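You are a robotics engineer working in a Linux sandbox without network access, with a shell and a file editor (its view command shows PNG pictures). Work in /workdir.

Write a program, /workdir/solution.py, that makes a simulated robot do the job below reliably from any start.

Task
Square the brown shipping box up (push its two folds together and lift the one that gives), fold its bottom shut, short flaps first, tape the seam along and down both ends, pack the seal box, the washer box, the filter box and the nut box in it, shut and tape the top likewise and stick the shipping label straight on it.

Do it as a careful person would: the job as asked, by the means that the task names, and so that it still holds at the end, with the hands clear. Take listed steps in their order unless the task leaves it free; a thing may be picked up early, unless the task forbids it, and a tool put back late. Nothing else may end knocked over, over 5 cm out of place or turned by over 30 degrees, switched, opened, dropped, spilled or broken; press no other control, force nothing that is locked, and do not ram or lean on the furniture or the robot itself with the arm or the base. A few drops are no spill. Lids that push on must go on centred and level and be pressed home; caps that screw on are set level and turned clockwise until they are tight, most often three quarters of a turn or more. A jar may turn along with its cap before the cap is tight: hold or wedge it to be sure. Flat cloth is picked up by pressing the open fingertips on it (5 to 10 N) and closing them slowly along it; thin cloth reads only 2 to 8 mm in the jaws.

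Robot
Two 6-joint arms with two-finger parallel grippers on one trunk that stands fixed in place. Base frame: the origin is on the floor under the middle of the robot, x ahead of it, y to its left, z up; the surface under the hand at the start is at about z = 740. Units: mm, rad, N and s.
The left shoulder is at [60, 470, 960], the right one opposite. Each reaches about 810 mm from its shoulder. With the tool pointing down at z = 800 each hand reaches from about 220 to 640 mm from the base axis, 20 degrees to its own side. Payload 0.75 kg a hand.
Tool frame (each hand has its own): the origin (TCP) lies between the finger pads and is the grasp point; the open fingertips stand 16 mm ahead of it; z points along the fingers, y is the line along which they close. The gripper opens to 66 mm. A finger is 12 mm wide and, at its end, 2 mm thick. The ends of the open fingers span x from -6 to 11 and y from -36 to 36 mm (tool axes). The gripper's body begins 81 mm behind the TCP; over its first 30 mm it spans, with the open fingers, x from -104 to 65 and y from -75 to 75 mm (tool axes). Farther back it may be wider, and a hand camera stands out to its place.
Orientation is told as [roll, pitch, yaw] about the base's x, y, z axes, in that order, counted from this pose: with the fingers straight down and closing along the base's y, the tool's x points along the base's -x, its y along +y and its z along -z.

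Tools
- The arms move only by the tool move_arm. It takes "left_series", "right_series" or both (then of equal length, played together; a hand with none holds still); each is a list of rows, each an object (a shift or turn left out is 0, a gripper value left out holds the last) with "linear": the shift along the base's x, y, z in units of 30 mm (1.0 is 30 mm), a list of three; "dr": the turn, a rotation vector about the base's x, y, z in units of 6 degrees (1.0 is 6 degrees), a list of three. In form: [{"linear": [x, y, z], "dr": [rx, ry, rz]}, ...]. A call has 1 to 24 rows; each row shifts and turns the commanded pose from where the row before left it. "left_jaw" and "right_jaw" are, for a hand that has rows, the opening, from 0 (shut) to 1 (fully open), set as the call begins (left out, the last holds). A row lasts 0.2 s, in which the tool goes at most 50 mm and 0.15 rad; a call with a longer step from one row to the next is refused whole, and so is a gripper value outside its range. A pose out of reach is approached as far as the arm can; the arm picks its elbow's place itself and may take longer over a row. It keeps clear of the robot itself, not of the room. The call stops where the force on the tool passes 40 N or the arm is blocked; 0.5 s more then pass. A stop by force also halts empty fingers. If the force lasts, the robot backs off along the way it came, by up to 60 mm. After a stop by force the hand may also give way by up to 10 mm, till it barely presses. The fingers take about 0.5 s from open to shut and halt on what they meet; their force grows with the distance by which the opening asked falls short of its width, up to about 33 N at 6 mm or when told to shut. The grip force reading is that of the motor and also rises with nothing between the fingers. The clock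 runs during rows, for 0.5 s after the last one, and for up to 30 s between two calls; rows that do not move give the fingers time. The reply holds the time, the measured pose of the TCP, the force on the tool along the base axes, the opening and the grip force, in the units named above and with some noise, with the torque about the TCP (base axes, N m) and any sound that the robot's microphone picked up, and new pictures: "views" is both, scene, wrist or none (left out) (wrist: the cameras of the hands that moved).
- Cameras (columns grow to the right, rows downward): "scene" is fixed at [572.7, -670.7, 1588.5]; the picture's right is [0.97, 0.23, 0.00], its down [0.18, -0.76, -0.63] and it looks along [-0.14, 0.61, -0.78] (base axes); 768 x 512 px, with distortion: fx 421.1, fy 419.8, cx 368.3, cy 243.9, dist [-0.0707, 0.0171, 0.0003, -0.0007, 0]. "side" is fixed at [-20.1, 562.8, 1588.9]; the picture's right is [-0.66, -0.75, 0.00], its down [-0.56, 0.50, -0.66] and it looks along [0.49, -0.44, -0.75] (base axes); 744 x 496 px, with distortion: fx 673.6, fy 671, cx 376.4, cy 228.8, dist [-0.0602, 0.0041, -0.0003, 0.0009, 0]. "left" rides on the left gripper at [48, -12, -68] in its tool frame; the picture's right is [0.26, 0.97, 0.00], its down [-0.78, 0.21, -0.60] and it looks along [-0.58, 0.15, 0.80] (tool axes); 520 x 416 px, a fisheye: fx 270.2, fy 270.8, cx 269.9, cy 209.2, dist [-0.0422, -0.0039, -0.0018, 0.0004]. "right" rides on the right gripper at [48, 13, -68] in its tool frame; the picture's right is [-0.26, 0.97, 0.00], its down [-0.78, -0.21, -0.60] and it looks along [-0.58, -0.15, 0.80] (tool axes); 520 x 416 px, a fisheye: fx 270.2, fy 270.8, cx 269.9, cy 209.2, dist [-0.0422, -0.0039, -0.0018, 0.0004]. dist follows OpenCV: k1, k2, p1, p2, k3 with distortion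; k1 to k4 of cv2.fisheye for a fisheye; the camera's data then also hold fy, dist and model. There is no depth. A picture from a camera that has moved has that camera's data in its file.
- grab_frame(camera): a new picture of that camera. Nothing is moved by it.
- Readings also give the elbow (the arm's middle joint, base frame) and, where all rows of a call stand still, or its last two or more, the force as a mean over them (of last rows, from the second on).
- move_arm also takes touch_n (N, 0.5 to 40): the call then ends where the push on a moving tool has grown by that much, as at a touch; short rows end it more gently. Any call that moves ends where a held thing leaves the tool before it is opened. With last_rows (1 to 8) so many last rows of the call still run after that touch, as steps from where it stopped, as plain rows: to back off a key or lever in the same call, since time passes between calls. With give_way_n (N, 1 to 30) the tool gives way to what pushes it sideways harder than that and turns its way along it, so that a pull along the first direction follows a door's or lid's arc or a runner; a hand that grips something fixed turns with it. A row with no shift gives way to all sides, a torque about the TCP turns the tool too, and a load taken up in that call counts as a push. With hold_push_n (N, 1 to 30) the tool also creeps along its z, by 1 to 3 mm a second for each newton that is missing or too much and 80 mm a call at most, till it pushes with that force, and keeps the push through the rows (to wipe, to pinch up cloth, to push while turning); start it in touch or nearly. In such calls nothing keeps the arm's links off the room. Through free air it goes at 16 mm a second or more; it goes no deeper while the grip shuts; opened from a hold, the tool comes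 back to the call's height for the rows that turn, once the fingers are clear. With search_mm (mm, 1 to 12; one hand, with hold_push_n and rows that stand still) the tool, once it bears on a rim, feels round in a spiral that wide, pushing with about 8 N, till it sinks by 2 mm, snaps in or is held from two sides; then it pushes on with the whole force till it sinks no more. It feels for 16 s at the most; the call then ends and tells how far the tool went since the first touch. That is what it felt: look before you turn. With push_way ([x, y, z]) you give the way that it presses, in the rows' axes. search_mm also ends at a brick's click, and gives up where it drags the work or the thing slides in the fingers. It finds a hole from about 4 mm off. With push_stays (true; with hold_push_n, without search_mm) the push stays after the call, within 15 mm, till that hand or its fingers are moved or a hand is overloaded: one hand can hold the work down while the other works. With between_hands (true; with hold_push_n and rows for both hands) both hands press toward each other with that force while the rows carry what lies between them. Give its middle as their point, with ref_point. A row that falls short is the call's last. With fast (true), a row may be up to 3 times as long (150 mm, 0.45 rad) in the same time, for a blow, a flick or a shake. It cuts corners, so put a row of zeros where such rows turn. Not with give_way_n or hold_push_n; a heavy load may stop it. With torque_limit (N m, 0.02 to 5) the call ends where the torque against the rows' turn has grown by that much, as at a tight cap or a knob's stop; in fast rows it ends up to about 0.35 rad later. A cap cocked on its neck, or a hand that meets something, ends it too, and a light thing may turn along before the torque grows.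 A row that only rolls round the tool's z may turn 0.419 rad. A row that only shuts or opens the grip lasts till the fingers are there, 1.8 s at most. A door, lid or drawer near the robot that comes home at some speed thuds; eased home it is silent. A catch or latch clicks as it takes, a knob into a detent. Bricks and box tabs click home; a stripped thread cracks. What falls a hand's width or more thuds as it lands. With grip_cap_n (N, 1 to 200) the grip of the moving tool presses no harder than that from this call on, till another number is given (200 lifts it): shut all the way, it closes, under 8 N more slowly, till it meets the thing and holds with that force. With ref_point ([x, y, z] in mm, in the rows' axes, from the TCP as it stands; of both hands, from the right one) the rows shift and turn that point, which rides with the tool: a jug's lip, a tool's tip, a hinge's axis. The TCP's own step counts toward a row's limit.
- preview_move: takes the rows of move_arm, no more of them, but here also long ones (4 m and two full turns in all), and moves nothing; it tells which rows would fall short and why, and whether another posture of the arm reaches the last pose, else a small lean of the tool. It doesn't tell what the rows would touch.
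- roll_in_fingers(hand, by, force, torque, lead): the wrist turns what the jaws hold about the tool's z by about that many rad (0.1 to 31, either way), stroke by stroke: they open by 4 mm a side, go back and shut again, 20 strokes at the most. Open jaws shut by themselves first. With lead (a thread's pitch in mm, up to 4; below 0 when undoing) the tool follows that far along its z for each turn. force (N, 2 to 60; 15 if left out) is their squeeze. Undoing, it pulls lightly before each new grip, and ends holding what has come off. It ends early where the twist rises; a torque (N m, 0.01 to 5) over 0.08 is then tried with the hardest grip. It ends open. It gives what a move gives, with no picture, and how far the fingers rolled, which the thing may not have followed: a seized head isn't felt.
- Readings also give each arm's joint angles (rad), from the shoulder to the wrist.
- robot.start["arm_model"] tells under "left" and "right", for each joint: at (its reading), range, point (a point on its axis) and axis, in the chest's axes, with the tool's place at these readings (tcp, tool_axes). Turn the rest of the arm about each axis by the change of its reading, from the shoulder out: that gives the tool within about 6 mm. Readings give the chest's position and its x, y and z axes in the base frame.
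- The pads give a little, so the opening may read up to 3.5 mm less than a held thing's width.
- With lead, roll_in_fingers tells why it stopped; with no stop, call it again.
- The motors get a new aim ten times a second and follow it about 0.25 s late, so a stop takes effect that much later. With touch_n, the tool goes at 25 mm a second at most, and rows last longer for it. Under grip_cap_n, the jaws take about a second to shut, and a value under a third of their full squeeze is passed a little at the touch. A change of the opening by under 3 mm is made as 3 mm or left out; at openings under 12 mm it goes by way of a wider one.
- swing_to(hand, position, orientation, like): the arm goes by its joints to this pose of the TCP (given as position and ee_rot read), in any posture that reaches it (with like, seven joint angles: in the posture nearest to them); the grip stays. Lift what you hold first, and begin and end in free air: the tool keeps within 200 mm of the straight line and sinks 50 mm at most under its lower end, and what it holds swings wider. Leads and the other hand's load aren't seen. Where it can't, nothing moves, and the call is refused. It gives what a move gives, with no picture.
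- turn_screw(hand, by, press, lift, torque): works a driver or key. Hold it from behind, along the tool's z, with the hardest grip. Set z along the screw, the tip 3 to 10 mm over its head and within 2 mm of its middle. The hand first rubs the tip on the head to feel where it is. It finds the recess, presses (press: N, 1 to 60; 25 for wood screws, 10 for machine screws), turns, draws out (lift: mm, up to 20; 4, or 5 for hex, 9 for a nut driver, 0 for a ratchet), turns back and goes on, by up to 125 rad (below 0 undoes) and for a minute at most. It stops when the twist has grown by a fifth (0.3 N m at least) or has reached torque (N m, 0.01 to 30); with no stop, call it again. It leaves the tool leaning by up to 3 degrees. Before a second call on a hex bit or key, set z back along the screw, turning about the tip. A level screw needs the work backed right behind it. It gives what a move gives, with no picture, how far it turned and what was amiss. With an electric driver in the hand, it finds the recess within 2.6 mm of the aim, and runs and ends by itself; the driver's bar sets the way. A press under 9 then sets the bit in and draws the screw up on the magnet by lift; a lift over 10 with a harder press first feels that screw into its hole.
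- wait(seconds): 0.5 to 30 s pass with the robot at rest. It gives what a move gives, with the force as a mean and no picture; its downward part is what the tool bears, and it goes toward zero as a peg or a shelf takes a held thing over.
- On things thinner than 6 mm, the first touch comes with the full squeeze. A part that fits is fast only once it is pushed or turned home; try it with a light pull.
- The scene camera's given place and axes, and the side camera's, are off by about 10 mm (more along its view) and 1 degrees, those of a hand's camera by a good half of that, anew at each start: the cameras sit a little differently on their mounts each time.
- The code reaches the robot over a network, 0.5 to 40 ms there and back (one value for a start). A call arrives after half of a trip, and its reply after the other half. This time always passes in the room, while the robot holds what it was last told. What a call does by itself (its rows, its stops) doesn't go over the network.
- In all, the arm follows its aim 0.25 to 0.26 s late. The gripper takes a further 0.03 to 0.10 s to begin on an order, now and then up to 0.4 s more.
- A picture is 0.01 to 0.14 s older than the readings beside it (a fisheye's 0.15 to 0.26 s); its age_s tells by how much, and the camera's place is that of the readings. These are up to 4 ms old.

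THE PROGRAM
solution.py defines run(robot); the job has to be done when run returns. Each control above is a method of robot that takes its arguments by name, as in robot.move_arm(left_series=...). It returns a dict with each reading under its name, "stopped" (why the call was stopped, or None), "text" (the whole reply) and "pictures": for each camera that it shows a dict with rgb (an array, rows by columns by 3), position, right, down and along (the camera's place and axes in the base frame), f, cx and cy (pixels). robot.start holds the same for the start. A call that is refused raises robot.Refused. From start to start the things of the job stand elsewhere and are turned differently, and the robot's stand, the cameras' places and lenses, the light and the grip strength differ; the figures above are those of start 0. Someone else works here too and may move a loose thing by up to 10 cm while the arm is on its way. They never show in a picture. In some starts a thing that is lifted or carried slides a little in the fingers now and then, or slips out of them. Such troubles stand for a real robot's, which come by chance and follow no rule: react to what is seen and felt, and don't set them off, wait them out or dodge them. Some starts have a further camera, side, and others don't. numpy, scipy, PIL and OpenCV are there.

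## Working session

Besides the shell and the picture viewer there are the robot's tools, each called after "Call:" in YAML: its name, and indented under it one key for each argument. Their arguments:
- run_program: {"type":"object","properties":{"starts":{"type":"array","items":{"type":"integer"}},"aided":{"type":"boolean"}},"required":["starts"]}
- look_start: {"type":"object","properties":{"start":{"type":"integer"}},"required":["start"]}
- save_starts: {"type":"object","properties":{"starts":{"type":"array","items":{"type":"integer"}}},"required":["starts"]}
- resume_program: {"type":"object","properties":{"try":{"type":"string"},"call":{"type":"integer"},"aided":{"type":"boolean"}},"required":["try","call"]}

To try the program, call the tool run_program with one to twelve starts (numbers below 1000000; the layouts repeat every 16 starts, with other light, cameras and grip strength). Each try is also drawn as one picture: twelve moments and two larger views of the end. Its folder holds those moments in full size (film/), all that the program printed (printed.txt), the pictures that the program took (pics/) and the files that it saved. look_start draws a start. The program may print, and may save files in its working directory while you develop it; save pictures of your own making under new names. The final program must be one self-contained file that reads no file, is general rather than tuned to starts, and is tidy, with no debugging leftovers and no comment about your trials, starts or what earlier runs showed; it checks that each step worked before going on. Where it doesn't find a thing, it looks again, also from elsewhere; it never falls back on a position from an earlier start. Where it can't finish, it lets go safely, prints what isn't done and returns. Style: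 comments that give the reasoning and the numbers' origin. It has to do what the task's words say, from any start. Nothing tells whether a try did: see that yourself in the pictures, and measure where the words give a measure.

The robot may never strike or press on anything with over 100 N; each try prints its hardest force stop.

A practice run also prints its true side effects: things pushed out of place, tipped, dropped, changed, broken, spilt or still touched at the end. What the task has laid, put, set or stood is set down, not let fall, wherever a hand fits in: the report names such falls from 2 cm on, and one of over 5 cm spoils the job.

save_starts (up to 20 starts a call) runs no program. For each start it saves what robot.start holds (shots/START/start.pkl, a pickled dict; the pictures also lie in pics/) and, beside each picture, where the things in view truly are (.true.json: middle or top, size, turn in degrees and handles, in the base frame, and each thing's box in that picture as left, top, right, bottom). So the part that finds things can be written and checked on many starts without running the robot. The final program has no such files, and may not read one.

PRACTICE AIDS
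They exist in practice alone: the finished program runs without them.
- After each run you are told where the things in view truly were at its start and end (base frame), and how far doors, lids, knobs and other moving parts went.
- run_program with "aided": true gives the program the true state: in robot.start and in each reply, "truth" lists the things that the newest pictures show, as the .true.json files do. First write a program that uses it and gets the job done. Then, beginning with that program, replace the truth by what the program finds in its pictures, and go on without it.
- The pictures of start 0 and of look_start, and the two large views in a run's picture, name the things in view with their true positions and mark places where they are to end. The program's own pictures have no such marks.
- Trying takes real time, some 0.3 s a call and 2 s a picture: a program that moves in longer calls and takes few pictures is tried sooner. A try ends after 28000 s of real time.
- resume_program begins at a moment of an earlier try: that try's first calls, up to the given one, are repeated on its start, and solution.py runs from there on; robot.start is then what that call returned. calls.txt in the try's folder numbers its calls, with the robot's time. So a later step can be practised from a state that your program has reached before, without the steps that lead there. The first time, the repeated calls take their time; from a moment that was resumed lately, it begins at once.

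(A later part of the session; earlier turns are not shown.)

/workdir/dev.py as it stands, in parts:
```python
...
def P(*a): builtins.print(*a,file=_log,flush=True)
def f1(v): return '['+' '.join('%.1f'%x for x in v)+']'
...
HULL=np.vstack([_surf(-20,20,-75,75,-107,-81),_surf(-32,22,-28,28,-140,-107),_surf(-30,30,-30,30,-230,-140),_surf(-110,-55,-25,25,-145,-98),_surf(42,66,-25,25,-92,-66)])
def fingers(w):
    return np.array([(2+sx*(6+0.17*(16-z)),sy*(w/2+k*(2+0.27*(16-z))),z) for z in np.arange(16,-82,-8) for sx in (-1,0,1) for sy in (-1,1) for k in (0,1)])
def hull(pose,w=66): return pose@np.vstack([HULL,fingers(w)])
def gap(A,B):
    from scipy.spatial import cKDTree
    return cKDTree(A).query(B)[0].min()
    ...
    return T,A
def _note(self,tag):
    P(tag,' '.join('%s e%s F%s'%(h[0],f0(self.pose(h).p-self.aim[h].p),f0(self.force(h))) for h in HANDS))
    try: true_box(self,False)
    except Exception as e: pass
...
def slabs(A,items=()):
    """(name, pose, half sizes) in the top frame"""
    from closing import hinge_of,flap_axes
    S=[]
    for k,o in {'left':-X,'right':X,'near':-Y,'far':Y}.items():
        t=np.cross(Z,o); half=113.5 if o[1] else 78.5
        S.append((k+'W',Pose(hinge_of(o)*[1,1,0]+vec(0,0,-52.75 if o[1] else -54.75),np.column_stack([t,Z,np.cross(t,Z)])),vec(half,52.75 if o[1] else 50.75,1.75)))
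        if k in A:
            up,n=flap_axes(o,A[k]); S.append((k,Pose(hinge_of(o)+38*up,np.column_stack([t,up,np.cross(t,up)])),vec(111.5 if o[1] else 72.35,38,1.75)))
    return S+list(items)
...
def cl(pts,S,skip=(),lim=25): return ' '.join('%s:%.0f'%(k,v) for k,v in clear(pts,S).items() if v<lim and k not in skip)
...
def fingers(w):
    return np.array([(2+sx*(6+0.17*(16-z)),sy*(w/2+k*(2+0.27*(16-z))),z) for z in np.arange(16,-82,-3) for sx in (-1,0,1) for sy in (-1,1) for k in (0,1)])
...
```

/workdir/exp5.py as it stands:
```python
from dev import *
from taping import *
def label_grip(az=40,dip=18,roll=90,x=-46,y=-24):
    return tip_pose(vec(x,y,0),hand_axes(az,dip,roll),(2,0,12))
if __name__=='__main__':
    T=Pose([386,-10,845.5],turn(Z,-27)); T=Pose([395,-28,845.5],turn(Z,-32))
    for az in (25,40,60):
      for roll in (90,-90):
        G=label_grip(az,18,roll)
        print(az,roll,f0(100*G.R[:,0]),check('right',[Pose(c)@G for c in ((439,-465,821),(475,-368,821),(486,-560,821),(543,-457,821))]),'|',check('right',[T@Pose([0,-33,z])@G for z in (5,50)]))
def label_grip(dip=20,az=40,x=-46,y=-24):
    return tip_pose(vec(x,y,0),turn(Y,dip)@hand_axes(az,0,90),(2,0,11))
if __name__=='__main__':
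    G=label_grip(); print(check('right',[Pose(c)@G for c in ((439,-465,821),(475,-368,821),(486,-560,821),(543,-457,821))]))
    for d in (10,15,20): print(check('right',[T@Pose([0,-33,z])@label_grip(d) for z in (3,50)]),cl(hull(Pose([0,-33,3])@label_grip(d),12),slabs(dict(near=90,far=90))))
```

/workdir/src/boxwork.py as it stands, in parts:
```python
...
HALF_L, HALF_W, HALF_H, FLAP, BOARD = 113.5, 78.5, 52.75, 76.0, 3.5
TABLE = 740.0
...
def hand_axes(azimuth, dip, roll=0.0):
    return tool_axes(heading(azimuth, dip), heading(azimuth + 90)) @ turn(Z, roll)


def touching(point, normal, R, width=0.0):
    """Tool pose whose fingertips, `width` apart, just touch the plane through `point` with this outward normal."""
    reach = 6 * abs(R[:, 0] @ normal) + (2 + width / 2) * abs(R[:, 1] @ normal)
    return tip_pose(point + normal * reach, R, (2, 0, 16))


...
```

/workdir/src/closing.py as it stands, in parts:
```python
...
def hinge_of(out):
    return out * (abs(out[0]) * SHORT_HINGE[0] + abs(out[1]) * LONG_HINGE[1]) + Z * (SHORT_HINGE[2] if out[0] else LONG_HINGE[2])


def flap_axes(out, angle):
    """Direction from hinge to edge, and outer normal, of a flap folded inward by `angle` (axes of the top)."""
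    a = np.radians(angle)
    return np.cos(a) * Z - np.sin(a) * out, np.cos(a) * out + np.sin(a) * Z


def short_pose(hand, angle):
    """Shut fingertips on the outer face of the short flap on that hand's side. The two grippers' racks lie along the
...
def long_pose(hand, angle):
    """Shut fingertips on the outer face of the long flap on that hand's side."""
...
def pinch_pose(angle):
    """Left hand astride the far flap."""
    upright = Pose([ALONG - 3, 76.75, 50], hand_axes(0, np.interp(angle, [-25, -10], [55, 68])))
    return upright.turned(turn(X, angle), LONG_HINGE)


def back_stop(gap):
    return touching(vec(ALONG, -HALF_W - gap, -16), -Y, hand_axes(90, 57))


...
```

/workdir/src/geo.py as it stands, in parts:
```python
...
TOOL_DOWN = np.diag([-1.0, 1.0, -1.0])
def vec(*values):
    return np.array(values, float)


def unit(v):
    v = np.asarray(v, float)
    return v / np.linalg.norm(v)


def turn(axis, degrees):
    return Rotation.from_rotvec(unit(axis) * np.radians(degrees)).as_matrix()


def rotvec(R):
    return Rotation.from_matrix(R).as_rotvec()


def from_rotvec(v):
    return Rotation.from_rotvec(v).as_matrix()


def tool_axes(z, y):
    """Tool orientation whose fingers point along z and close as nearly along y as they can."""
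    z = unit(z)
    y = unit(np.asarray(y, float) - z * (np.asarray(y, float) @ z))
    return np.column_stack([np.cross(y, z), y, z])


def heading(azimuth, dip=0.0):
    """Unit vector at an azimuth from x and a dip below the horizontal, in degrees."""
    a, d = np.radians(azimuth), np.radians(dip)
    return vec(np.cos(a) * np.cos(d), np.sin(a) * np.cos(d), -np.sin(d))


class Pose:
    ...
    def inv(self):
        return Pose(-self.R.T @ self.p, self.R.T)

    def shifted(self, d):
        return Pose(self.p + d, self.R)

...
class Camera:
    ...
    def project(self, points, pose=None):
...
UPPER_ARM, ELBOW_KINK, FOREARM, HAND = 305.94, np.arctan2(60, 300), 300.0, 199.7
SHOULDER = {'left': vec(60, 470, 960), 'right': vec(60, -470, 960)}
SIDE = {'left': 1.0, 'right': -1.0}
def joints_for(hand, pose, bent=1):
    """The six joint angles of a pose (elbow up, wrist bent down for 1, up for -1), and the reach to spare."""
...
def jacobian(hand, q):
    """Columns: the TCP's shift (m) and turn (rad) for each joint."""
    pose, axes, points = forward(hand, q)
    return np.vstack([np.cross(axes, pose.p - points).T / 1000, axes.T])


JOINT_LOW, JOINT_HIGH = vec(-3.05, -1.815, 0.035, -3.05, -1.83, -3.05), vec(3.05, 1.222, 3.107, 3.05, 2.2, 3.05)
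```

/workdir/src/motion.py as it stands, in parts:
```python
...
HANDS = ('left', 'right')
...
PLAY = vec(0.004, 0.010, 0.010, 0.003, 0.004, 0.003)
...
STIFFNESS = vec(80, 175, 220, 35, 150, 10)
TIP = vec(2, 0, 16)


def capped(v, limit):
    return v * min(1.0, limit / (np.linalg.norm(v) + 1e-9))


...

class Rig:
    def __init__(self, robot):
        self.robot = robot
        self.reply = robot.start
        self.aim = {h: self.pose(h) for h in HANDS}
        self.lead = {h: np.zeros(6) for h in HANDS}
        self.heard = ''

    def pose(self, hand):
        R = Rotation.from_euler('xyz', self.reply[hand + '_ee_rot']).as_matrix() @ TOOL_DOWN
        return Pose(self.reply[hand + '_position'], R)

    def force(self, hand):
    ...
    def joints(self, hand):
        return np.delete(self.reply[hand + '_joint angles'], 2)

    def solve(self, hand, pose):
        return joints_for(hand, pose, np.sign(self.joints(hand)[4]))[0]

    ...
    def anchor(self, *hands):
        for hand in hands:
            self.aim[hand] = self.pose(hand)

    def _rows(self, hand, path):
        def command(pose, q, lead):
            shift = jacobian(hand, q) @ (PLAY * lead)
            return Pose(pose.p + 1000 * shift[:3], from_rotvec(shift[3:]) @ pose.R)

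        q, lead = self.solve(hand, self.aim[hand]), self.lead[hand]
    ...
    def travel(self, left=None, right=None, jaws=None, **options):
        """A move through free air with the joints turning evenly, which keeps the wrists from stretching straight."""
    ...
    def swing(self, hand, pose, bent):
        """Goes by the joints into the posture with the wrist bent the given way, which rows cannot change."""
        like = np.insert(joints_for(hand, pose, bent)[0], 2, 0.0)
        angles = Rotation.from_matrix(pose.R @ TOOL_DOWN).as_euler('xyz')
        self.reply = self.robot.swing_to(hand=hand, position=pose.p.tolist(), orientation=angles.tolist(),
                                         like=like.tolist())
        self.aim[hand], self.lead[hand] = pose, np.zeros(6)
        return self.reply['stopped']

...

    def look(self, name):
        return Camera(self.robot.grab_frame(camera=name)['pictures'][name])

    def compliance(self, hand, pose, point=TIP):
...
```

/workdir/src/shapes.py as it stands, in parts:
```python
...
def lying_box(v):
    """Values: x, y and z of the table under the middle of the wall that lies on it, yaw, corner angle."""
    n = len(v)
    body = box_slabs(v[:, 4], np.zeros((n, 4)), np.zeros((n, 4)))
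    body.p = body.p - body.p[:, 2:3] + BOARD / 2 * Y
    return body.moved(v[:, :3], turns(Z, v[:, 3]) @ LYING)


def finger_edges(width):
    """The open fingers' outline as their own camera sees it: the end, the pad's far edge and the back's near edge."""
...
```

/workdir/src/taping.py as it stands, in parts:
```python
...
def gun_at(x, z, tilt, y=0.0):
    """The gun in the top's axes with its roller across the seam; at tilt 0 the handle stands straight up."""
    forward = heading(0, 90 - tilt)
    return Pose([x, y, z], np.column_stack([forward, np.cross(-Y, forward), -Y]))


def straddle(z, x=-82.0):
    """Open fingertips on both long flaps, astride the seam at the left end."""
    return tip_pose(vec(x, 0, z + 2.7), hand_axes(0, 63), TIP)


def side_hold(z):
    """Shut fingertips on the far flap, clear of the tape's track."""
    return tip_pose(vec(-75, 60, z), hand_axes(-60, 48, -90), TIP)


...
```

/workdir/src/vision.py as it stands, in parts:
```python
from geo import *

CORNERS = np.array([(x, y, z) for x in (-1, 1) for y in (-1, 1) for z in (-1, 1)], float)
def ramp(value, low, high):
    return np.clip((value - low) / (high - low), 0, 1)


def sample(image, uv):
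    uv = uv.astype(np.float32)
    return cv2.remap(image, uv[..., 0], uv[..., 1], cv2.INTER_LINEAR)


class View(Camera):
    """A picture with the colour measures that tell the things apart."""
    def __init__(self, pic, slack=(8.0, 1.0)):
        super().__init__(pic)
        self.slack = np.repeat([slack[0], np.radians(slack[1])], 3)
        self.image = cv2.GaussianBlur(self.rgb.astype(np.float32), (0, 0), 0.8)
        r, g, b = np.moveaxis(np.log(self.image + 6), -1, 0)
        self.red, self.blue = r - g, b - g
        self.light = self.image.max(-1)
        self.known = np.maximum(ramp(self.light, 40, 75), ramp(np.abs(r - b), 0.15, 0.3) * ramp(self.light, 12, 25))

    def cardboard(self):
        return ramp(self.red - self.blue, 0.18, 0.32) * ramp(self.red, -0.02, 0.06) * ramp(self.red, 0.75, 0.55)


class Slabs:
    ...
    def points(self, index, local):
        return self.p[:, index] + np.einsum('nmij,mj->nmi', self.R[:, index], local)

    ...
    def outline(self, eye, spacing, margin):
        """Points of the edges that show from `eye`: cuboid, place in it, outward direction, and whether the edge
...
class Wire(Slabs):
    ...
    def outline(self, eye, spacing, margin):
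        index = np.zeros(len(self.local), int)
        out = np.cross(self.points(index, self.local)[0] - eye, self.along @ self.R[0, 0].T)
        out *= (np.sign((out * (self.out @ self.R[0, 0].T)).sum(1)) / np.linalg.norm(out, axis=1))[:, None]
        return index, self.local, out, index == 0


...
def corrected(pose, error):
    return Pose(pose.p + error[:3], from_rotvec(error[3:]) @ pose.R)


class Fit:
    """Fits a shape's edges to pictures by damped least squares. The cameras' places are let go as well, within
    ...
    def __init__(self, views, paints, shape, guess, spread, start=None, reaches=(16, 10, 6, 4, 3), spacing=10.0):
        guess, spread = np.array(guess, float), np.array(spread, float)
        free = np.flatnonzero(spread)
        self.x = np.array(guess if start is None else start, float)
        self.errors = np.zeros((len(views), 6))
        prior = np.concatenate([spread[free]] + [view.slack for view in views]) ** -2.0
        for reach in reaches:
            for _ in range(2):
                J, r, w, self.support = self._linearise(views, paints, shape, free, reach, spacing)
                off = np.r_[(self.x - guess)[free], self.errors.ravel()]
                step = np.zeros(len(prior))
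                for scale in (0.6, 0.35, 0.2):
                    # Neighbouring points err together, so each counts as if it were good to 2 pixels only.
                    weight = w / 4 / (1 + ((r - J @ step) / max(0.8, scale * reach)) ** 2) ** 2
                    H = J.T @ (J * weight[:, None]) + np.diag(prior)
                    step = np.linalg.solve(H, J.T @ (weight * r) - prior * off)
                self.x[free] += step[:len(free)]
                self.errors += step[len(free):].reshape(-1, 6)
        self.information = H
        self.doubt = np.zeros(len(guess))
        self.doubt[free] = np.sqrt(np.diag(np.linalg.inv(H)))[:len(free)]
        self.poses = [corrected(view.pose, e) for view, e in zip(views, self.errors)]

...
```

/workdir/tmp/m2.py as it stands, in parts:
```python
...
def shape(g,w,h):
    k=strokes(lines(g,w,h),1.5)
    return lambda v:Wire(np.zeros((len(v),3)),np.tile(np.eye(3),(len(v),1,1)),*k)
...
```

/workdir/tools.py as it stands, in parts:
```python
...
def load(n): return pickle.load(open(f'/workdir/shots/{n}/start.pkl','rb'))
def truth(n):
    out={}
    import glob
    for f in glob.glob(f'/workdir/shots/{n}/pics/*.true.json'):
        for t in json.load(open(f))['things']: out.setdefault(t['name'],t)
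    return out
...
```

```bash
cd /workdir && cat > tmp/design.py <<'E'
from tools import *
from shapes import *
from dev import hull,hand_axes,tip_pose,TIP
import itertools
np.set_printoptions(precision=1,suppress=True,linewidth=200)
MOUNT={h:Pose([47.6,-12.5*s,-68.5],Rotation.from_matrix(np.column_stack([[0.255*s,0.967,0],[-0.776,0.205*s,-0.596],[-0.577,0.151*s,0.803]])).as_matrix()) for h,s in SIDE.items()}
D=pickle.load(open('runs/065_start4/cal.pk','rb')); V={}
for h in SIDE:
    pics=[d for d in D if d[0]==h and d[2][h+'_gripper_width']>30]; V[h]=View(dict(pics[0][1],rgb=np.mean([d[1]['rgb'] for d in pics],0)))
    V[h].free=cv2.erode((V[h].light>70).astype(np.float32),np.ones((15,15)))
def vantage(h,target,dist,az,dip,roll=0):
    R=hand_axes(az,dip,roll); ray=R@MOUNT[h].R@unit([0,-0.22,1]); p=Pose(target-dist*ray-R@MOUNT[h].p,R)
    short=max(0,20-joints_for(h,p)[1]); w=SHOULDER[h]-(p.p-HAND*R[:,2])
    return p.shifted(short*unit(w)),short
def info(h,H,x):
    v=V[h]; C=H@MOUNT[h]; body=lying_box(np.array([x],float)); idx,loc,out,rim=body.outline(C.p,10,.007); P=body.points(idx,loc)[0][rim]; out=out[rim]
    uv=v.project(P,C); ok=sample(v.free,uv[None])[0]>.5
    n=v.project(P+.1*out,C)-uv; n/=np.linalg.norm(n,axis=1,keepdims=True)
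    pull=np.stack([((v.project(P+.01*a,C)-uv)*n).sum(1)*100 for a in np.eye(3)],-1); Jc=np.hstack([-pull,np.cross(pull,P-C.p)])[ok]
    q=joints_for(h,H)[0]; J=jacobian(h,q); J=np.vstack([1000*J[:3]+np.cross(J[3:].T,C.p-H.p).T,J[3:]])
    Jm=np.block([[H.R,np.zeros((3,3))],[np.zeros((3,3)),H.R]])
    Jb=np.hstack([pull[:,:2],np.cross(P-vec(x[0],x[1],0),pull)[:,2:]])[ok]
    A=np.zeros((ok.sum(),27)); k=0 if h=='left' else 12; A[:,k:k+6]=Jc@J; A[:,k+6:k+12]=Jc@Jm; A[:,24:]=Jb
    return A.T@A/4,ok.mean()
lay=[]
for n in range(16):
    b=truth(n)['brown shipping box']; lay.append([b['centre'][0],b['centre'][1],740,b['yaw']+90,2])
ctr=lambda x:Pose(x[:3],turn(Z,x[3]))@vec(0,-75,8)
if __name__=='__main__':
  C={}
  for h in SIDE:
    C[h]=[]
    for az,dip,roll in itertools.product(range(-120,121,20),(55,65,75,85,95),(0,45,-45,90,-90,135,-135)):
        good=True
        for x in lay:
            p,short=vantage(h,ctr(x),330,az,dip,roll); q,_=joints_for(h,p); W=hull(p)[::7]
            if short>50 or min((q-JOINT_LOW).min(),(JOINT_HIGH-q).min())<.2 or q[4]<.3 or abs(q[3])>1.2 or abs(q[5])>2 or W[:,0].max()>600 or W[:,2].min()<860 or (SIDE[h]*(W[:,1]-ctr(x)[1])).min()<10: good=False;break
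        if good:
            I=[info(h,vantage(h,ctr(x),330,az,dip,roll)[0],x) for x in (lay[0],lay[1],lay[12])]
            if min(i[1] for i in I)>.6: C[h].append(((az,dip,roll),[i[0] for i in I]))
    print(h,len(C[h]))
  T=Pose([395,-28,880],turn(Z,-32))
  work=[('left',T@Pose([-82,0,0],hand_axes(0,63))),('right',T@Pose([60,0,0],hand_axes(180,83,90))),('left',T@Pose([0,79,-60],hand_axes(-90,17,180))),('right',T@Pose([0,-79,-60],hand_axes(102,12,250))),('right',T@Pose([-20,-70,30],hand_axes(95,56))),('left',T@Pose([0,0,-80],hand_axes(-90,76)))]
  def G(h,p):
    J=jacobian(h,joints_for(h,p)[0]); A=np.zeros((6,27)); k=0 if h=='left' else 12; A[:3,k:k+6]=1000*J[:3]; A[3:,k:k+6]=150*J[3:]; A[0,24]=A[1,25]=-1; A[5,26]=-150; return A
  Gs=np.vstack([G(*w) for w in work])
  P0=np.diag(np.r_[np.tile(np.r_[np.radians([.5,.3,.4,1.3,1.3,2.2]),.7,.7,.7,np.radians([.3]*3)],2),50,50,1]**-2.)
  H=[P0.copy() for _ in range(3)]; chosen=[]
  cost=lambda H:np.mean([np.sqrt(np.trace(Gs@np.linalg.solve(a,Gs.T))/len(work)) for a in H])
  for k in range(10):
    h=('left','right')[k%2]; best=min(C[h],key=lambda c:cost([a+b for a,b in zip(H,c[1])])); H=[a+b for a,b in zip(H,best[1])]; print(h,best[0],'%.2f'%cost(H))
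E
time ./py tmp/design.py
```

```text
left 36
right 36
left (-60, 55, -90) 10.71
right (100, 65, 0) 5.33
left (-100, 65, 0) 3.73
right (20, 55, -90) 2.31
left (-20, 55, 90) 1.83
right (80, 55, 135) 1.52
left (-80, 55, 0) 1.43
right (80, 55, 45) 1.35
left (-20, 65, 135) 1.31
right (20, 55, -45) 1.28
real	0m5.513s
user	0m5.548s
sys	0m0.103s
```

```bash
cd /workdir && python3 - <<'E'
s=open('src/motion.py').read()
s=s.replace("from geo import *","from shapes import *")
s=s.replace('''TIP = vec(2, 0, 16)
''','''TIP = vec(2, 0, 16)
# Where each hand's camera is meant to sit, from the robot's description.
MOUNT = {hand: Pose([47.6, -12.5 * s, -68.5], Rotation.from_matrix(np.column_stack(
    [[0.255 * s, 0.967, 0], [-0.776, 0.205 * s, -0.596], [-0.577, 0.151 * s, 0.803]])).as_matrix())
    for hand, s in SIDE.items()}
''')
s=s.replace('''class Rig:
    def __init__(self, robot):
        self.robot = robot
        self.reply = robot.start
''','''def nudged(hand, pose, q, change):
    """The pose after a small change of the joint angles q."""
    shift = jacobian(hand, q) @ change
    return Pose(pose.p + 1000 * shift[:3], from_rotvec(shift[3:]) @ pose.R)


class Rig:
    def __init__(self, robot):
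        self.robot = robot
        self.reply = robot.start
        self.offsets = {h: np.zeros(6) for h in HANDS}
        self.mount = dict(MOUNT)
        self.slack = (10.0, 3.0)
''')
s=s.replace("        return Pose(self.reply[hand + '_position'], R)\n","        return nudged(hand, Pose(self.reply[hand + '_position'], R), self.joints(hand), self.offsets[hand])\n")
s=s.replace('''            shift = jacobian(hand, q) @ (PLAY * lead)
            return Pose(pose.p + 1000 * shift[:3], from_rotvec(shift[3:]) @ pose.R)
''','''            return nudged(hand, pose, q, PLAY * lead - self.offsets[hand])
''')
s=s.replace('''        like = np.insert(joints_for(hand, pose, bent)[0], 2, 0.0)
        angles = Rotation.from_matrix(pose.R @ TOOL_DOWN).as_euler('xyz')
        self.reply = self.robot.swing_to(hand=hand, position=pose.p.tolist(), orientation=angles.tolist(),
                                         like=like.tolist())
''','''        q = joints_for(hand, pose, bent)[0]
        read = nudged(hand, pose, q, -self.offsets[hand])
        angles = Rotation.from_matrix(read.R @ TOOL_DOWN).as_euler('xyz')
        self.reply = self.robot.swing_to(hand=hand, position=read.p.tolist(), orientation=angles.tolist(),
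                                         like=np.insert(q, 2, 0.0).tolist())
''')
s=s.replace('''    def look(self, name):
        return Camera(self.robot.grab_frame(camera=name)['pictures'][name])
''','''    def wait(self, seconds):
        self.reply = self.robot.wait(seconds=seconds)

    def look(self, *hands):
        """Pictures from the hands' cameras, once the arms have come to rest."""
        self.wait(0.5)
        views = [View(self.robot.grab_frame(camera=h)['pictures'][h], self.slack) for h in hands]
        for hand, view in zip(hands, views):
            view.pose = self.pose(hand) @ self.mount[hand]
        return views
''')
open('src/motion.py','w').write(s)

s=open('src/vision.py').read()
s=s.replace("        self.information = H\n","""        self.information = H
        self.found = sum(good for good, _ in self.support)
        self.quality = self.found / (sum(expected for _, expected in self.support) + 5)
""")
s+='''

def likeliest(views, paints, shape, guess, span):
    """Coarse search within `span` of the guess for the values that put most of the shape on its own colour."""
    maps = [cv2.GaussianBlur(paint - (1 - paint) * view.known, (0, 0), 3) for view, paint in zip(views, paints)]
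    half = shape(np.array([guess], float)).half
    index = np.repeat(np.arange(len(half)), 9)
    local = (np.vstack([CORNERS, np.zeros(3)]) * 0.85 * half[:, None]).reshape(-1, 3)
    random = np.random.default_rng(0)
    trials = guess + random.uniform(-1, 1, (1200, len(guess))) * span
    for scatter in (0.15, 0.07, 0.03, 0.0):
        points = shape(trials).points(index, local)
        score = sum(sample(evidence, view.project(points)).mean(1) for view, evidence in zip(views, maps))
        best = trials[np.argsort(-score)[:12]]
        trials = np.vstack([best, np.repeat(best, 25, 0) + random.normal(0, scatter, (300, len(guess))) * span])
    return best[0]


def locate(views, paints, shape, guess, spread, span, enough=0.85):
    """Fits the shape where it is expected and, if too few of its edges are found there, where a search puts it."""
    guess = np.array(guess, float)
    fit = Fit(views, paints, shape, guess, spread)
    if fit.quality < enough:
        other = Fit(views, paints, shape, likeliest(views, paints, shape, guess, np.array(span)), spread)
        fit = max(fit, other, key=lambda f: f.quality * f.found)
    return fit
'''
open('src/vision.py','w').write(s)
E
cat > src/seeing.py <<'E'
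from scipy.optimize import least_squares
from boxwork import *


class Trouble(Exception):
    """A step that cannot be finished."""


def within_reach(hand, pose, spare=20.0):
    short = max(0, spare - joints_for(hand, pose)[1])
    return pose.shifted(short * unit(SHOULDER[hand] - pose @ vec(0, 0, -HAND)))


def vantage(hand, target, distance, azimuth, dip, roll=0.0):
    """The hand placed so that its camera has the target in the upper half of the picture, clear of the fingers."""
    R = hand_axes(azimuth, dip, roll)
    ray = R @ MOUNT[hand].R @ unit([0, -0.22, 1])
    return within_reach(hand, Pose(np.asarray(target, float) - distance * ray - R @ MOUNT[hand].p, R))


OPEN = {'left': 66, 'right': 66}
# Azimuth, dip and roll of the looks at the flat box that tell most about the joints' zero points.
CALIBRATION_LOOKS = {'left': ((-60, 55, -90), (-80, 55, 0), (-100, 65, 0), (-20, 55, 90)),
                     'right': ((20, 55, -90), (100, 65, 0), (80, 55, 45), (80, 55, 135))}
FLAT = 2.0


def lying_frame(values):
    return Pose(values[:3], turn(Z, values[3]))


def flat_middle(values):
    return lying_frame(values) @ vec(0, -INNER_W, 8)


def find_flat_box(rig):
    """Looks over the middle of the table from both sides, then from other heights."""
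    for distance, dip in ((420, 72), (500, 80), (360, 62)):
        rig.travel(left=vantage('left', [440, 40, TABLE], distance, -70, dip),
                   right=vantage('right', [440, -40, TABLE], distance, 70, dip), jaws=OPEN)
        views = rig.look(*HANDS)
        paints = [view.cardboard() for view in views]
        start = likeliest(views, paints, lying_box, vec(450, 75, TABLE, 0, FLAT), vec(180, 260, 0, 45, 0))
        fit = Fit(views, paints, lying_box, start, [50, 50, 0, 20, 0], reaches=(30, 20, 12, 6, 4, 3))
        if fit.quality > 0.7:
            return fit.x
    raise Trouble('the flat box was not found')


def calibrate(rig, flat):
    """The joints' zero points are off by a degree or two and the cameras by millimetres. The fingertips show how each
    camera sits, and the flat box, seen from eight sides, shows the joints' errors. Returns the box, or None if the
    looks disagree because it was moved meanwhile."""
    looks, pictures = [], {h: [] for h in HANDS}
    for k in range(4):
        rig.travel(**{h: vantage(h, flat_middle(flat), 330, *CALIBRATION_LOOKS[h][k]) for h in HANDS}, jaws=OPEN)
        for hand, view in zip(HANDS, rig.look(*HANDS)):
            view.slack *= 3
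            fit = Fit([view], [view.cardboard()], lying_box, flat, np.zeros(5), reaches=(30, 20, 12, 6, 4, 3))
            pictures[hand].append(view)
            if fit.quality > 0.7:
                looks.append((hand, rig.pose(hand), rig.joints(hand), fit.poses[0], np.linalg.cholesky(fit.information).T))
    if min(sum(look[0] == h for look in looks) for h in HANDS) < 3:
        return None
    mounts = {}
    for hand, views in pictures.items():
        # In the mean of the pictures the fingers stay dark and everything behind them is grey.
        view = views[0].showing(np.mean([v.rgb for v in views], 0), (6.0, 0.6))
        view.pose = MOUNT[hand]
        fit = Fit([view], [ramp(view.light, 85, 55)], finger_edges(66), [0], [0], reaches=(30, 20, 12, 6, 3))
        mounts[hand] = fit.poses[0], np.linalg.cholesky(fit.information).T
    size = np.r_[np.tile(np.r_[np.radians([0.6, 0.4, 0.5, 1.5, 1.5, 2.5]), 5, 5, 5, np.radians([0.6] * 3)], 2), 30, 30, 5]

    def unpack(u):
        p = u * size
        return {'left': p[:12], 'right': p[12:24]}, flat + [p[24], p[25], 0, p[26], 0]

    def misfit(u):
        arms, box = unpack(u)
        back, rows = lying_frame(flat) @ lying_frame(box).inv(), []
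        for hand, pose, q, seen, weight in looks:
            eye = back @ nudged(hand, pose, q, arms[hand][:6]) @ corrected(mounts[hand][0], arms[hand][6:])
            rows.append(weight @ np.r_[eye.p - seen.p, rotvec(eye.R @ seen.R.T)])
        return np.concatenate(rows + [mounts[h][1] @ arms[h][6:] for h in HANDS] + [u])

    result = least_squares(misfit, np.zeros(27), loss='soft_l1', f_scale=2)
    arms, box = unpack(result.x)
    rig.note('calibration n %d chi %.2f max %.1f' % (len(looks), np.sqrt(np.mean(result.fun ** 2)), np.abs(result.fun).max()),
             [np.degrees(arms[h][:6]) for h in HANDS], box)
    if np.sqrt(np.mean(result.fun ** 2)) > 2:
        return None
    for hand in HANDS:
        rig.offsets[hand] = rig.offsets[hand] + arms[hand][:6]
        rig.mount[hand] = corrected(mounts[hand][0], arms[hand][6:])
    rig.slack = (1.5, 0.3)
    rig.anchor(*HANDS)
    return box
E
python3 - <<'E'
s=open('/workdir/src/vision.py').read()
s=s.replace('''        super().__init__(pic)
        self.slack =''','''        super().__init__(pic)
        self.pic = pic
        self.slack =''')
s=s.replace('''    def cardboard(self):''','''    def showing(self, rgb, slack):
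        return View(dict(self.pic, rgb=rgb), slack)

    def cardboard(self):''')
open('/workdir/src/vision.py','w').write(s)
s=open('/workdir/dev.py').read()
s=s.replace("def _note(self,tag):\n    P(tag,","def _note(self,tag,*more):\n    if more: return P(tag,*more)\n    P(tag,")
open('/workdir/dev.py','w').write(s)
E
cat > tmp/feas.py <<'E'
from exp5 import *
from exp4 import pivot
from packing import *
import exp4
def keys(z):
    K={}
    K['short']=[(h,short_pose(h,a).shifted(d*Z)) for h in HANDS for a,d in ((-16,40),(40,0),(152,0))]
    K['long']=[(h,long_pose(h,a).shifted(d*Z)) for h in HANDS for a,d in ((-15,40),(45,0),(90,0))]+[('left',pinch_pose(0).shifted(55*Z)),('right',back_stop(-3))]
    G=Pose([-190,33,-3],tool_axes(heading(0,46),-Y))
    K['tape']=[('right',gun_at(*p)@G) for p in [(148,-57,0),(100,8,0),(40,-6,15),(-50,-8,25),(-95,-8,35),(-147,2,53),(-147,-10,53),(-98,-62,53),(-160,30,30),(-160,75,25)]]+[('left',straddle(58)),('left',straddle(0)),('left',side_hold(0))]
    return K
if __name__=='__main__':
  for z in (919.75,845.5):
    for name,poses in keys(z).items():
        print(z,name)
        for yaw in (-55,-45,-38,-32,-25):
            row=''
            for x in (370,395,420,445):
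                row+=' |'
                for y in (-60,-30,0,30,60):
                    T=Pose([x,y,z],turn(Z,yaw)); S=[(joints_for(h,T@p)[1],h) for h,p in poses]; row+='%4.0f%s'%(min(S)[0],min(S)[1][0])
            print('  %d'%yaw,row)
E
./py tmp/feas.py; ./py -c "
from tools import *
for n in range(16):
    T=truth(n); b=T['brown shipping box']; l=T['shipping label']; print(n,b['centre'][:2],b['yaw']+90,'label',l['centre'][:2],l['yaw']+90,'items ymin',min(T[k+' box']['centre'][1] for k in ('seal','nut','washer','filter') if k+' box' in T))"
```

```text
919.75 short
  -55  |  69r  54r  37r  20r   1r |  51r  36r  20r   3r -15r |  32r  18r   2r -15r -32r |  13r  -1r -16r -32r -50r
  -45  |  44r  28r  12r  -6r -25r |  25r  10r  -6r -23r -41r |   6r  -9r -24r -41r -59r | -14r -28r -43r -59r -76r
  -38  |  26r  10r  -7r -25r -43r |   7r  -8r -25r -42r -60r | -12r -27r -43r -60r -77r | -32r -46r -61r -78r -95r
  -32  |  11r  -5r -22r -40r -59r |  -8r -24r -40r -58r -76r | -27r -42r -58r -75r -93r | -47r -61r -77r -94r-111r
  -25  |  -7r -23r -40r -59r -78r | -25r -41r -58r -76r -94r | -44r -60r -76r -94r-112r | -64r -79r -95r-112r-129r
919.75 long
  -55  |  34l  55l  75l  94l  91r |  19l  40l  59l  78l  82r |   5l  24l  43l  61l  72r | -11l   8l  27l  44l  60l
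  -45  |  45l  66l  87l 106l 104r |  31l  52l  72l  91l  94r |  17l  37l  57l  75l  83r |   2l  22l  41l  59l  71r
  -38  |  51l  72l  93l 113l 110r |  38l  59l  79l  98l  99r |  24l  44l  64l  83l  87r |   9l  29l  49l  67l  74r
  -32  |  54l  76l  97l 118l 113r |  41l  63l  84l 103l 101r |  28l  49l  69l  88l  89r |  14l  34l  54l  73l  75r
  -25  |  56l  78l 100l 121l 114r |  44l  66l  87l 107l 101r |  31l  53l  73l  93l  88r |  18l  39l  59l  78l  74r
919.75 tape
  -55  | -69r -98r-127r-156r-185r | -69r -98r-127r-156r-185r | -69r -98r-127r-156r-185r | -70r -99r-128r-157r-186r
  -45  | -12r -41r -69r -98r-127r | -10r -39r -68r -96r-125r |  -9r -38r -67r -95r-124r | -11r -38r -66r -95r-124r
  -38  |  26r   1r -27r -55r -84r |  25r   1r -24r -53r -81r |  23r  -1r -26r -51r -80r |  20r  -4r -29r -54r -79r
  -32  |  51r  27r   3r -22r -47r |  50r  26r   2r -23r -48r |  48r  25r   0r -24r -49r |  44r  22r  -3r -27r -52r
  -25  |  79r  57r  33r   9r -16r |  62r  49r  32r   8r -17r |  43r  31r  17r   2r -18r |  24r  12r  -1r -16r -32r
845.5 short
  -55  | 101r  85r  67r  49r  29r |  81r  66r  49r  31r  12r |  61r  46r  30r  13r  -6r |  41r  26r  11r  -6r -24r
  -45  |  74r  57r  40r  21r   2r |  54r  38r  21r   3r -15r |  34r  19r   2r -15r -33r |  14r  -1r -17r -34r -52r
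  -38  |  55r  38r  21r   2r -17r |  35r  19r   2r -16r -35r |  15r  -0r -17r -34r -53r |  -5r -20r -36r -53r -71r
  -32  |  39r  22r   4r -14r -34r |  19r   3r -14r -32r -51r |  -1r -16r -33r -51r -69r | -21r -36r -53r -70r -88r
  -25  |  21r   4r -14r -33r -53r |   1r -15r -33r -51r -70r | -19r -35r -52r -70r -88r | -39r -54r -71r -88r-107r
845.5 long
  -55  |  62l  84l 105l 125l 112r |  47l  68l  89l 109l 102r |  31l  52l  72l  91l  91r |  15l  35l  55l  73l  79r
  -45  |  74l  96l 118l 139l 125r |  59l  81l 103l 123l 114r |  44l  66l  86l 106l 102r |  29l  49l  69l  88l  89r
  -38  |  80l 103l 125l 146l 131r |  66l  88l 110l 131l 119r |  52l  73l  94l 114l 106r |  36l  57l  78l  97l  93r
  -32  |  83l 107l 129l 151l 134r |  70l  93l 115l 136l 121r |  56l  78l 100l 120l 108r |  41l  63l  83l 103l  94r
  -25  |  85l 109l 132l 155l 134r |  73l  96l 119l 140l 121r |  59l  82l 104l 125l 107r |  45l  67l  88l 109l  92r
845.5 tape
  -55  | -53r -82r-112r-142r-171r | -52r -82r-111r-141r-171r | -52r -82r-112r-141r-171r | -54r -83r-113r-142r-172r
  -45  |   6r -24r -53r -82r-112r |   8r -21r -51r -80r-110r |   9r -20r -50r -79r-109r |   9r -20r -50r -79r-109r
  -38  |  49r  20r  -9r -38r -68r |  52r  23r  -6r -36r -65r |  54r  25r  -4r -34r -63r |  55r  26r  -4r -33r -63r
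  -32  |  88r  59r  30r   1r -28r |  92r  62r  33r   4r -25r |  91r  65r  36r   7r -23r |  79r  62r  36r   8r -22r
  -25  | 108l 100r  75r  48r  19r |  96r  83r  69r  48r  21r |  74r  62r  48r  33r  17r |  52r  40r  27r  13r  -3r
0 [438.0, 69.0] -11.0 label [439.0, -465.0] -4.0 items ymin 307.0
1 [388.0, 7.0] 13.0 label [464.0, -464.0] 1.0 items ymin 279.0
2 [431.0, -61.0] -4.0 label [487.0, -555.0] 3.0 items ymin 188.0
3 [445.0, 50.0] -20.0 label [482.0, -448.0] -6.0 items ymin 334.0
4 [410.0, 50.0] 0.0 label [450.0, -450.0] 0.0 items ymin 336.0
5 [500.0, 33.0] 2.0 label [486.0, -518.0] -2.0 items ymin 275.0
6 [422.0, 221.0] -17.0 label [475.0, -368.0] 0.0 items ymin 446.0
7 [420.0, 195.0] -15.0 label [459.0, -371.0] 2.0 items ymin 447.0
8 [499.0, 9.0] -5.0 label [543.0, -457.0] 3.0 items ymin 296.0
9 [447.0, 26.0] 9.0 label [488.0, -503.0] -3.0 items ymin 242.0
10 [427.0, 35.0] 0.0 label [485.0, -515.0] 2.0 items ymin 271.0
11 [429.0, 104.0] -4.0 label [499.0, -413.0] 4.0 items ymin 366.0
12 [402.0, 85.0] -17.0 label [450.0, -400.0] 0.0 items ymin 315.0
13 [473.0, 56.0] -18.0 label [503.0, -499.0] 4.0 items ymin 257.0
14 [410.0, 100.0] 0.0 label [450.0, -400.0] 0.0 items ymin 310.0
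15 [489.0, -34.0] -16.0 label [486.0, -560.0] -3.0 items ymin 200.0
```

```bash
cd /workdir && python3 - <<'E'
s=open('dev.py').read()
s=s.replace("vec(111.5 if o[1] else 72.35,38,1.75)","vec(107.35 if o[1] else 72.35,38,1.75)")
s+='''
def fingers(w):
    return np.array([(3+sx*(4.7+min(0.28*(16-z),17)),sy*(w/2+k*(2.1+min(0.37*(16-z),24))),z) for z in np.arange(16,-82,-3) for sx in (-1,0,1) for sy in (-1,1) for k in (0,1)])
'''
open('dev.py','w').write(s)
E
cat > tmp/m.py <<'E'
from dev import *
from packing import *
def sp(hand,angle,lean,dip,off):
    out=-SIDE[hand]*X
    R=turn(X,lean)@hand_axes(180,dip,90)
    up,normal=flap_axes(out,angle); radius=np.interp(angle,[0,50],[58,46])
    return touching(hinge_of(out)+radius*up+BOARD/2*normal+off*Y,normal,R)
T=Pose([405,-30,919.75],turn(Z,-38))
for a in (-16,0,30,60,90,120,152):
    S=slabs(dict(left=max(a,0),right=max(a,0),near=3,far=3)); L=hull(short_pose('left',a),0)
    for lean,dip,off in ((10,np.interp(a,[90,150],[81,86]),16),(20,81,16),(20,86,25),(30,81,10),(30,81,-10),(15,86,25)):
        p=sp('right',a,lean,dip,off); H=hull(p,0)
        print(a,lean,dip,off,'spare %.0f'%joints_for('right',T@p)[1],'gap %.0f'%gap(L,H),cl(H,S))
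    print('   left',cl(L,S))
E
./py tmp/m.py
```

```text
-16 10 81.0 16 spare -0 gap 184 right:11
-16 20 81 16 spare 35 gap 184 right:11
-16 20 86 25 spare 32 gap 175 right:8
-16 30 81 10 spare 76 gap 185 right:10 near:24
-16 30 81 -10 spare 93 gap 187 right:10 near:23
-16 15 86 25 spare 14 gap 175 right:8
   left left:16
0 10 81.0 16 spare 3 gap 151 right:-2
0 20 81 16 spare 38 gap 152 right:-2
0 20 86 25 spare 35 gap 143 right:-2
0 30 81 10 spare 79 gap 153 right:-2 near:23
0 30 81 -10 spare 97 gap 155 right:-2 near:22
0 15 86 25 spare 17 gap 143 right:-2
   left left:-0
30 10 81.0 16 spare 13 gap 100 right:-0
30 20 81 16 spare 49 gap 100 right:-0 near:20
30 20 86 25 spare 45 gap 92 right:-0 near:22
30 30 81 10 spare 90 gap 102 right:-0 near:9
30 30 81 -10 spare 108 gap 106 right:-0 near:14
30 15 86 25 spare 26 gap 91 right:-0
   left left:-0
60 10 81.0 16 spare 23 gap 68 right:0 near:16
60 20 81 16 spare 59 gap 68 right:0 near:-0
60 20 86 25 spare 54 gap 60 right:0 near:8
60 30 81 10 spare 101 gap 71 right:0 near:-2
60 30 81 -10 spare 119 gap 76 right:0 near:4
60 15 86 25 spare 36 gap 59 right:0 near:15
   left left:0 far:13
90 10 81.0 16 spare 32 gap 52 right:0 near:8
90 20 81 16 spare 68 gap 53 right:0 near:-2
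90 20 86 25 spare 63 gap 44 right:0 near:0
90 30 81 10 spare 109 gap 55 right:0 near:-2
90 30 81 -10 spare 128 gap 62 right:0 near:-2
90 15 86 25 spare 44 gap 44 right:0 near:9
   left left:0 far:8
120 10 83.5 16 spare 39 gap 38 rightW:23 right:-0 near:5 far:22
120 20 81 16 spare 73 gap 43 rightW:19 right:0 near:-2
120 20 86 25 spare 68 gap 34 rightW:23 right:0 near:-1
120 30 81 10 spare 115 gap 44 rightW:16 right:0 nearW:12 near:-2
120 30 81 -10 spare 134 gap 52 rightW:16 right:0 nearW:22 near:-2
120 15 86 25 spare 50 gap 34 rightW:24 right:0 near:6
   left leftW:13 left:-0 near:18 far:5
152 10 86.0 16 spare 42 gap 50 rightW:2 right:-0 near:6 far:6
152 20 81 16 spare 75 gap 59 rightW:-2 right:-2 nearW:9 near:-2 far:20
152 20 86 25 spare 70 gap 50 rightW:-1 right:-0 nearW:16 near:0 far:17
152 30 81 10 spare 116 gap 59 rightW:-1 right:-2 nearW:-2 near:-2
152 30 81 -10 spare 135 gap 64 rightW:-1 right:-2 nearW:7 near:-2
152 15 86 25 spare 52 gap 50 rightW:0 right:-0 nearW:24 near:7 far:10
   left leftW:-2 left:-2 near:5 far:6
```

```bash
cd /workdir && cat > tmp/m.py <<'E'
from dev import *
from packing import *
def sp(hand,angle,lean=15,off=24):
    out=-SIDE[hand]*X
    if hand=='left': R=turn(X,lean)@hand_axes(0,np.interp(angle,[90,150],[66,82]),-90)
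    else: R=turn(X,np.interp(angle,[20,60],[25,lean]))@hand_axes(180,np.interp(angle,[90,150],[82,86]),90)
    up,normal=flap_axes(out,angle); radius=np.interp(angle,[0,50],[58,46])
    return touching(hinge_of(out)+radius*up+BOARD/2*normal+off*Y,normal,R)
for T in (Pose([405,-30,919.75],turn(Z,-32)),Pose([385,-10,845.5],turn(Z,-32))):
  for a in (-16,0,30,60,90,120,140,152):
    S=slabs(dict(left=max(a,0),right=max(a,0),near=0,far=0)); H={h:hull(sp(h,a),0) for h in HANDS}
    print(a,'spare',[round(joints_for(h,T@sp(h,a))[1]) for h in HANDS],'gap %.0f'%gap(*H.values()),cl(H['left'],S),'|',cl(H['right'],S),f1(joints_for('left',T@sp('left',a))[0]))
E
./py tmp/m.py
```

```text
-16 spare [132, 30] gap 174 left:16 | right:10 [1.2 0.3 1.5 -0.5 1.2 2.3]
0 spare [118, 35] gap 141 left:-0 | right:-1 [1.2 0.3 1.5 -0.5 1.2 2.3]
30 spare [104, 39] gap 91 left:-0 | right:-0 near:18 [1.2 0.4 1.4 -0.5 1.2 2.3]
60 spare [99, 24] gap 59 left:0 near:18 | right:0 near:18 [1.2 0.5 1.4 -0.5 1.1 2.3]
90 spare [100, 33] gap 43 left:0 near:12 | right:0 near:12 [1.1 0.5 1.4 -0.5 1.1 2.3]
120 spare [82, 40] gap 31 leftW:15 left:-0 near:9 far:24 | rightW:22 right:0 near:9 [1.1 0.6 1.3 -0.4 1.2 2.2]
140 spare [75, 42] gap 35 leftW:4 left:-0 near:9 far:15 | rightW:9 right:-0 near:9 far:17 [1.1 0.6 1.2 -0.3 1.3 2.2]
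152 spare [74, 42] gap 44 leftW:-1 left:-2 nearW:23 near:9 far:11 | rightW:0 right:-0 nearW:23 near:9 far:11 [1.1 0.6 1.2 -0.3 1.3 2.2]
-16 spare [182, 56] gap 174 left:16 | right:10 [1.3 0.3 1.8 -0.6 1.0 2.5]
0 spare [169, 61] gap 141 left:-0 | right:-1 [1.2 0.3 1.7 -0.6 1.0 2.5]
30 spare [153, 63] gap 91 left:-0 | right:-0 near:18 [1.2 0.4 1.6 -0.6 1.0 2.4]
60 spare [145, 44] gap 59 left:0 near:18 | right:0 near:18 [1.2 0.5 1.6 -0.6 0.9 2.4]
90 spare [142, 51] gap 43 left:0 near:12 | right:0 near:12 [1.2 0.5 1.6 -0.6 0.9 2.5]
120 spare [123, 55] gap 31 leftW:15 left:-0 near:9 far:24 | rightW:22 right:0 near:9 [1.1 0.6 1.5 -0.4 1.0 2.4]
140 spare [114, 55] gap 35 leftW:4 left:-0 near:9 far:15 | rightW:9 right:-0 near:9 far:17 [1.1 0.6 1.4 -0.4 1.1 2.3]
152 spare [113, 55] gap 44 leftW:-1 left:-2 nearW:23 near:9 far:11 | rightW:0 right:-0 nearW:23 near:9 far:11 [1.1 0.7 1.4 -0.3 1.1 2.3]
```

```bash
cd /workdir && cut -c1-150 runs/021_start4/log.txt | grep -v '>>' | paste - - | sed 's/  */ /g' | cut -c1-190; echo; cut -c1-170 runs/024_start4/log.txt | sed 's/ L \[[^]]*\]//'| head -24; grep -c . runs/021_start4/calls.txt; cat runs/065_start4/calls.txt | sed -n 1,6p | cut -c1-200
```

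```text
free L [445.3 -15.8 816.1] F[-1 0 -5]	 [459.0, 42.0, 742.0] -96.0 0 bw=178 lw=2
touch L [319.1 45.3 739.0] F[-0 0 -0] R [358.5 -221.3 764.6] F[-2 -1 0]	 [459.0, 42.0, 742.0] -96.0 0 bw=178 lw=2
fwd L [326.6 45.5 743.5] F[-0 -0 2]	 [462.0, 41.0, 742.0] -97.0 0 bw=178 lw=2
fwd L [334.0 44.8 743.9] F[-3 3 4]	 [466.0, 40.0, 742.0] -98.0 0 bw=178 lw=2
press L [337.1 40.4 741.9] F[-5 8 14]	 [469.0, 37.0, 742.0] -97.0 0 bw=178 lw=2
in R [366.7 -217.9 745.6] F[1 0 -3]	 [470.0, 37.0, 742.0] -97.0 0 bw=178 lw=2
in R [367.7 -211.0 744.9] F[-5 -5 3]	 [470.0, 37.0, 742.0] -97.0 0 bw=178 lw=2
to 30 R [382.7 -191.8 810.4] F[-2 -3 -6]	 [474.0, 43.0, 742.0] -95.0 0 bw=152 lw=28
to 60 R [406.3 -140.5 860.8] F[-8 -6 -0]	 [478.0, 52.0, 742.0] -91.0 0 fb=-1 bw=125 lw=55
to 90 R [418.5 -70.9 874.7] F[-7 -8 1]	 [478.0, 52.0, 742.0] -91.0 0 fb=-1 bw=94 lw=86
to 110 R [425.3 -23.8 867.6] F[-8 -9 1]	 [478.0, 52.0, 742.0] -91.0 0 bw=73 lw=107
out R [417.3 -177.3 908.6] F[8 5 -2]	 [478.0, 52.0, 742.0] -91.0 0 bw=122 lw=58
to 130 R [426.9 -13.4 815.6] F[-9 -10 3]	 [478.0, 52.0, 742.0] -91.0 0 bw=51 lw=129
to 40 R [391.7 -184.4 801.3] F[6 5 -3]	 [478.0, 52.0, 742.0] -91.0 0 bw=110 lw=70
to 130 R [425.6 -13.1 815.7] F[-8 -8 4]	 [478.0, 52.0, 742.0] -91.0 0 bb=-1 bw=51 lw=129
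to 40 R [390.2 -186.1 801.5] F[7 4 -4]	 [479.0, 52.0, 742.0] -91.0 0 bb=-1 bw=95 lw=85

   truebox [472.2 46.0 818.2] az 88.4 H [1.0, -0.03, 0.0] n 9 res 0.5 sh 84 bb=-1 rb=1
near l t124 [370 66 897] e [0.0 0.0 0.0] 0.0 F [1 -5 -6] w65.8 q5 1.27
grip l t126 [370 67 896] e [0.5 1.2 -0.5] 0.1 F [1 -5 -1] w2.4 q5 1.27
   truebox [471.8 47.0 822.3] az 88.4 H [1.0, -0.03, -0.01] n 9 res 0.5 sh 83 bb=1 rb=1
lift l t128 [372 69 903] e [1.6 4.1 -4.1] 0.6 F [3 -5 -8] w2.4 q5 1.25
   truebox [473.0 51.1 828.4] az 89.5 H [1.0, -0.01, -0.02] n 9 res 0.8 sh 83 bb=1 rb=1
half l t131 [406 11 1013] e [1.1 -0.3 -5.2] 1.4 F [-4 9 -2] w2.4 q5 0.84
   truebox [438.5 2.5 890.3] az 106.4 H [0.72, 0.22, -0.66] n 9 res 0.6 sh 84 rb=1
up l t135 [475 37 973] e [0.7 0.7 -8.0] 2.7 F [1 -2 2] w2.4 q5 1.13
   truebox [425.0 -19.9 872.6] az 125.7 H [0.0, 0.04, -1.0] n 10 res 0.7 sh 84 bb=-2 rb=1
down l t137 [476 36 965] e [1.4 -0.8 -3.8] 2.0 F [7 -5 8] w2.4 q5 1.09
   truebox [425.1 -21.5 867.6] az 125.4 H [-0.01, 0.01, -1.0] n 10 res 0.6 sh 82 rb=1
off l t142 [458 60 1024] e [0.5 -1.2 -8.7] 2.9 F [-0 -0 -4] w50.0 q5 1.23
   truebox [425.5 -21.6 866.1] az 125.4 H [-0.0, -0.0, -1.0] n 9 res 0.8 sh 82 rb=1
44
1 2.4 s move_arm
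2 2.4 s grab_frame
3 2.5 s grab_frame
4 6.5 s move_arm
5 7.5 s wait
6 7.6 s grab_frame
```

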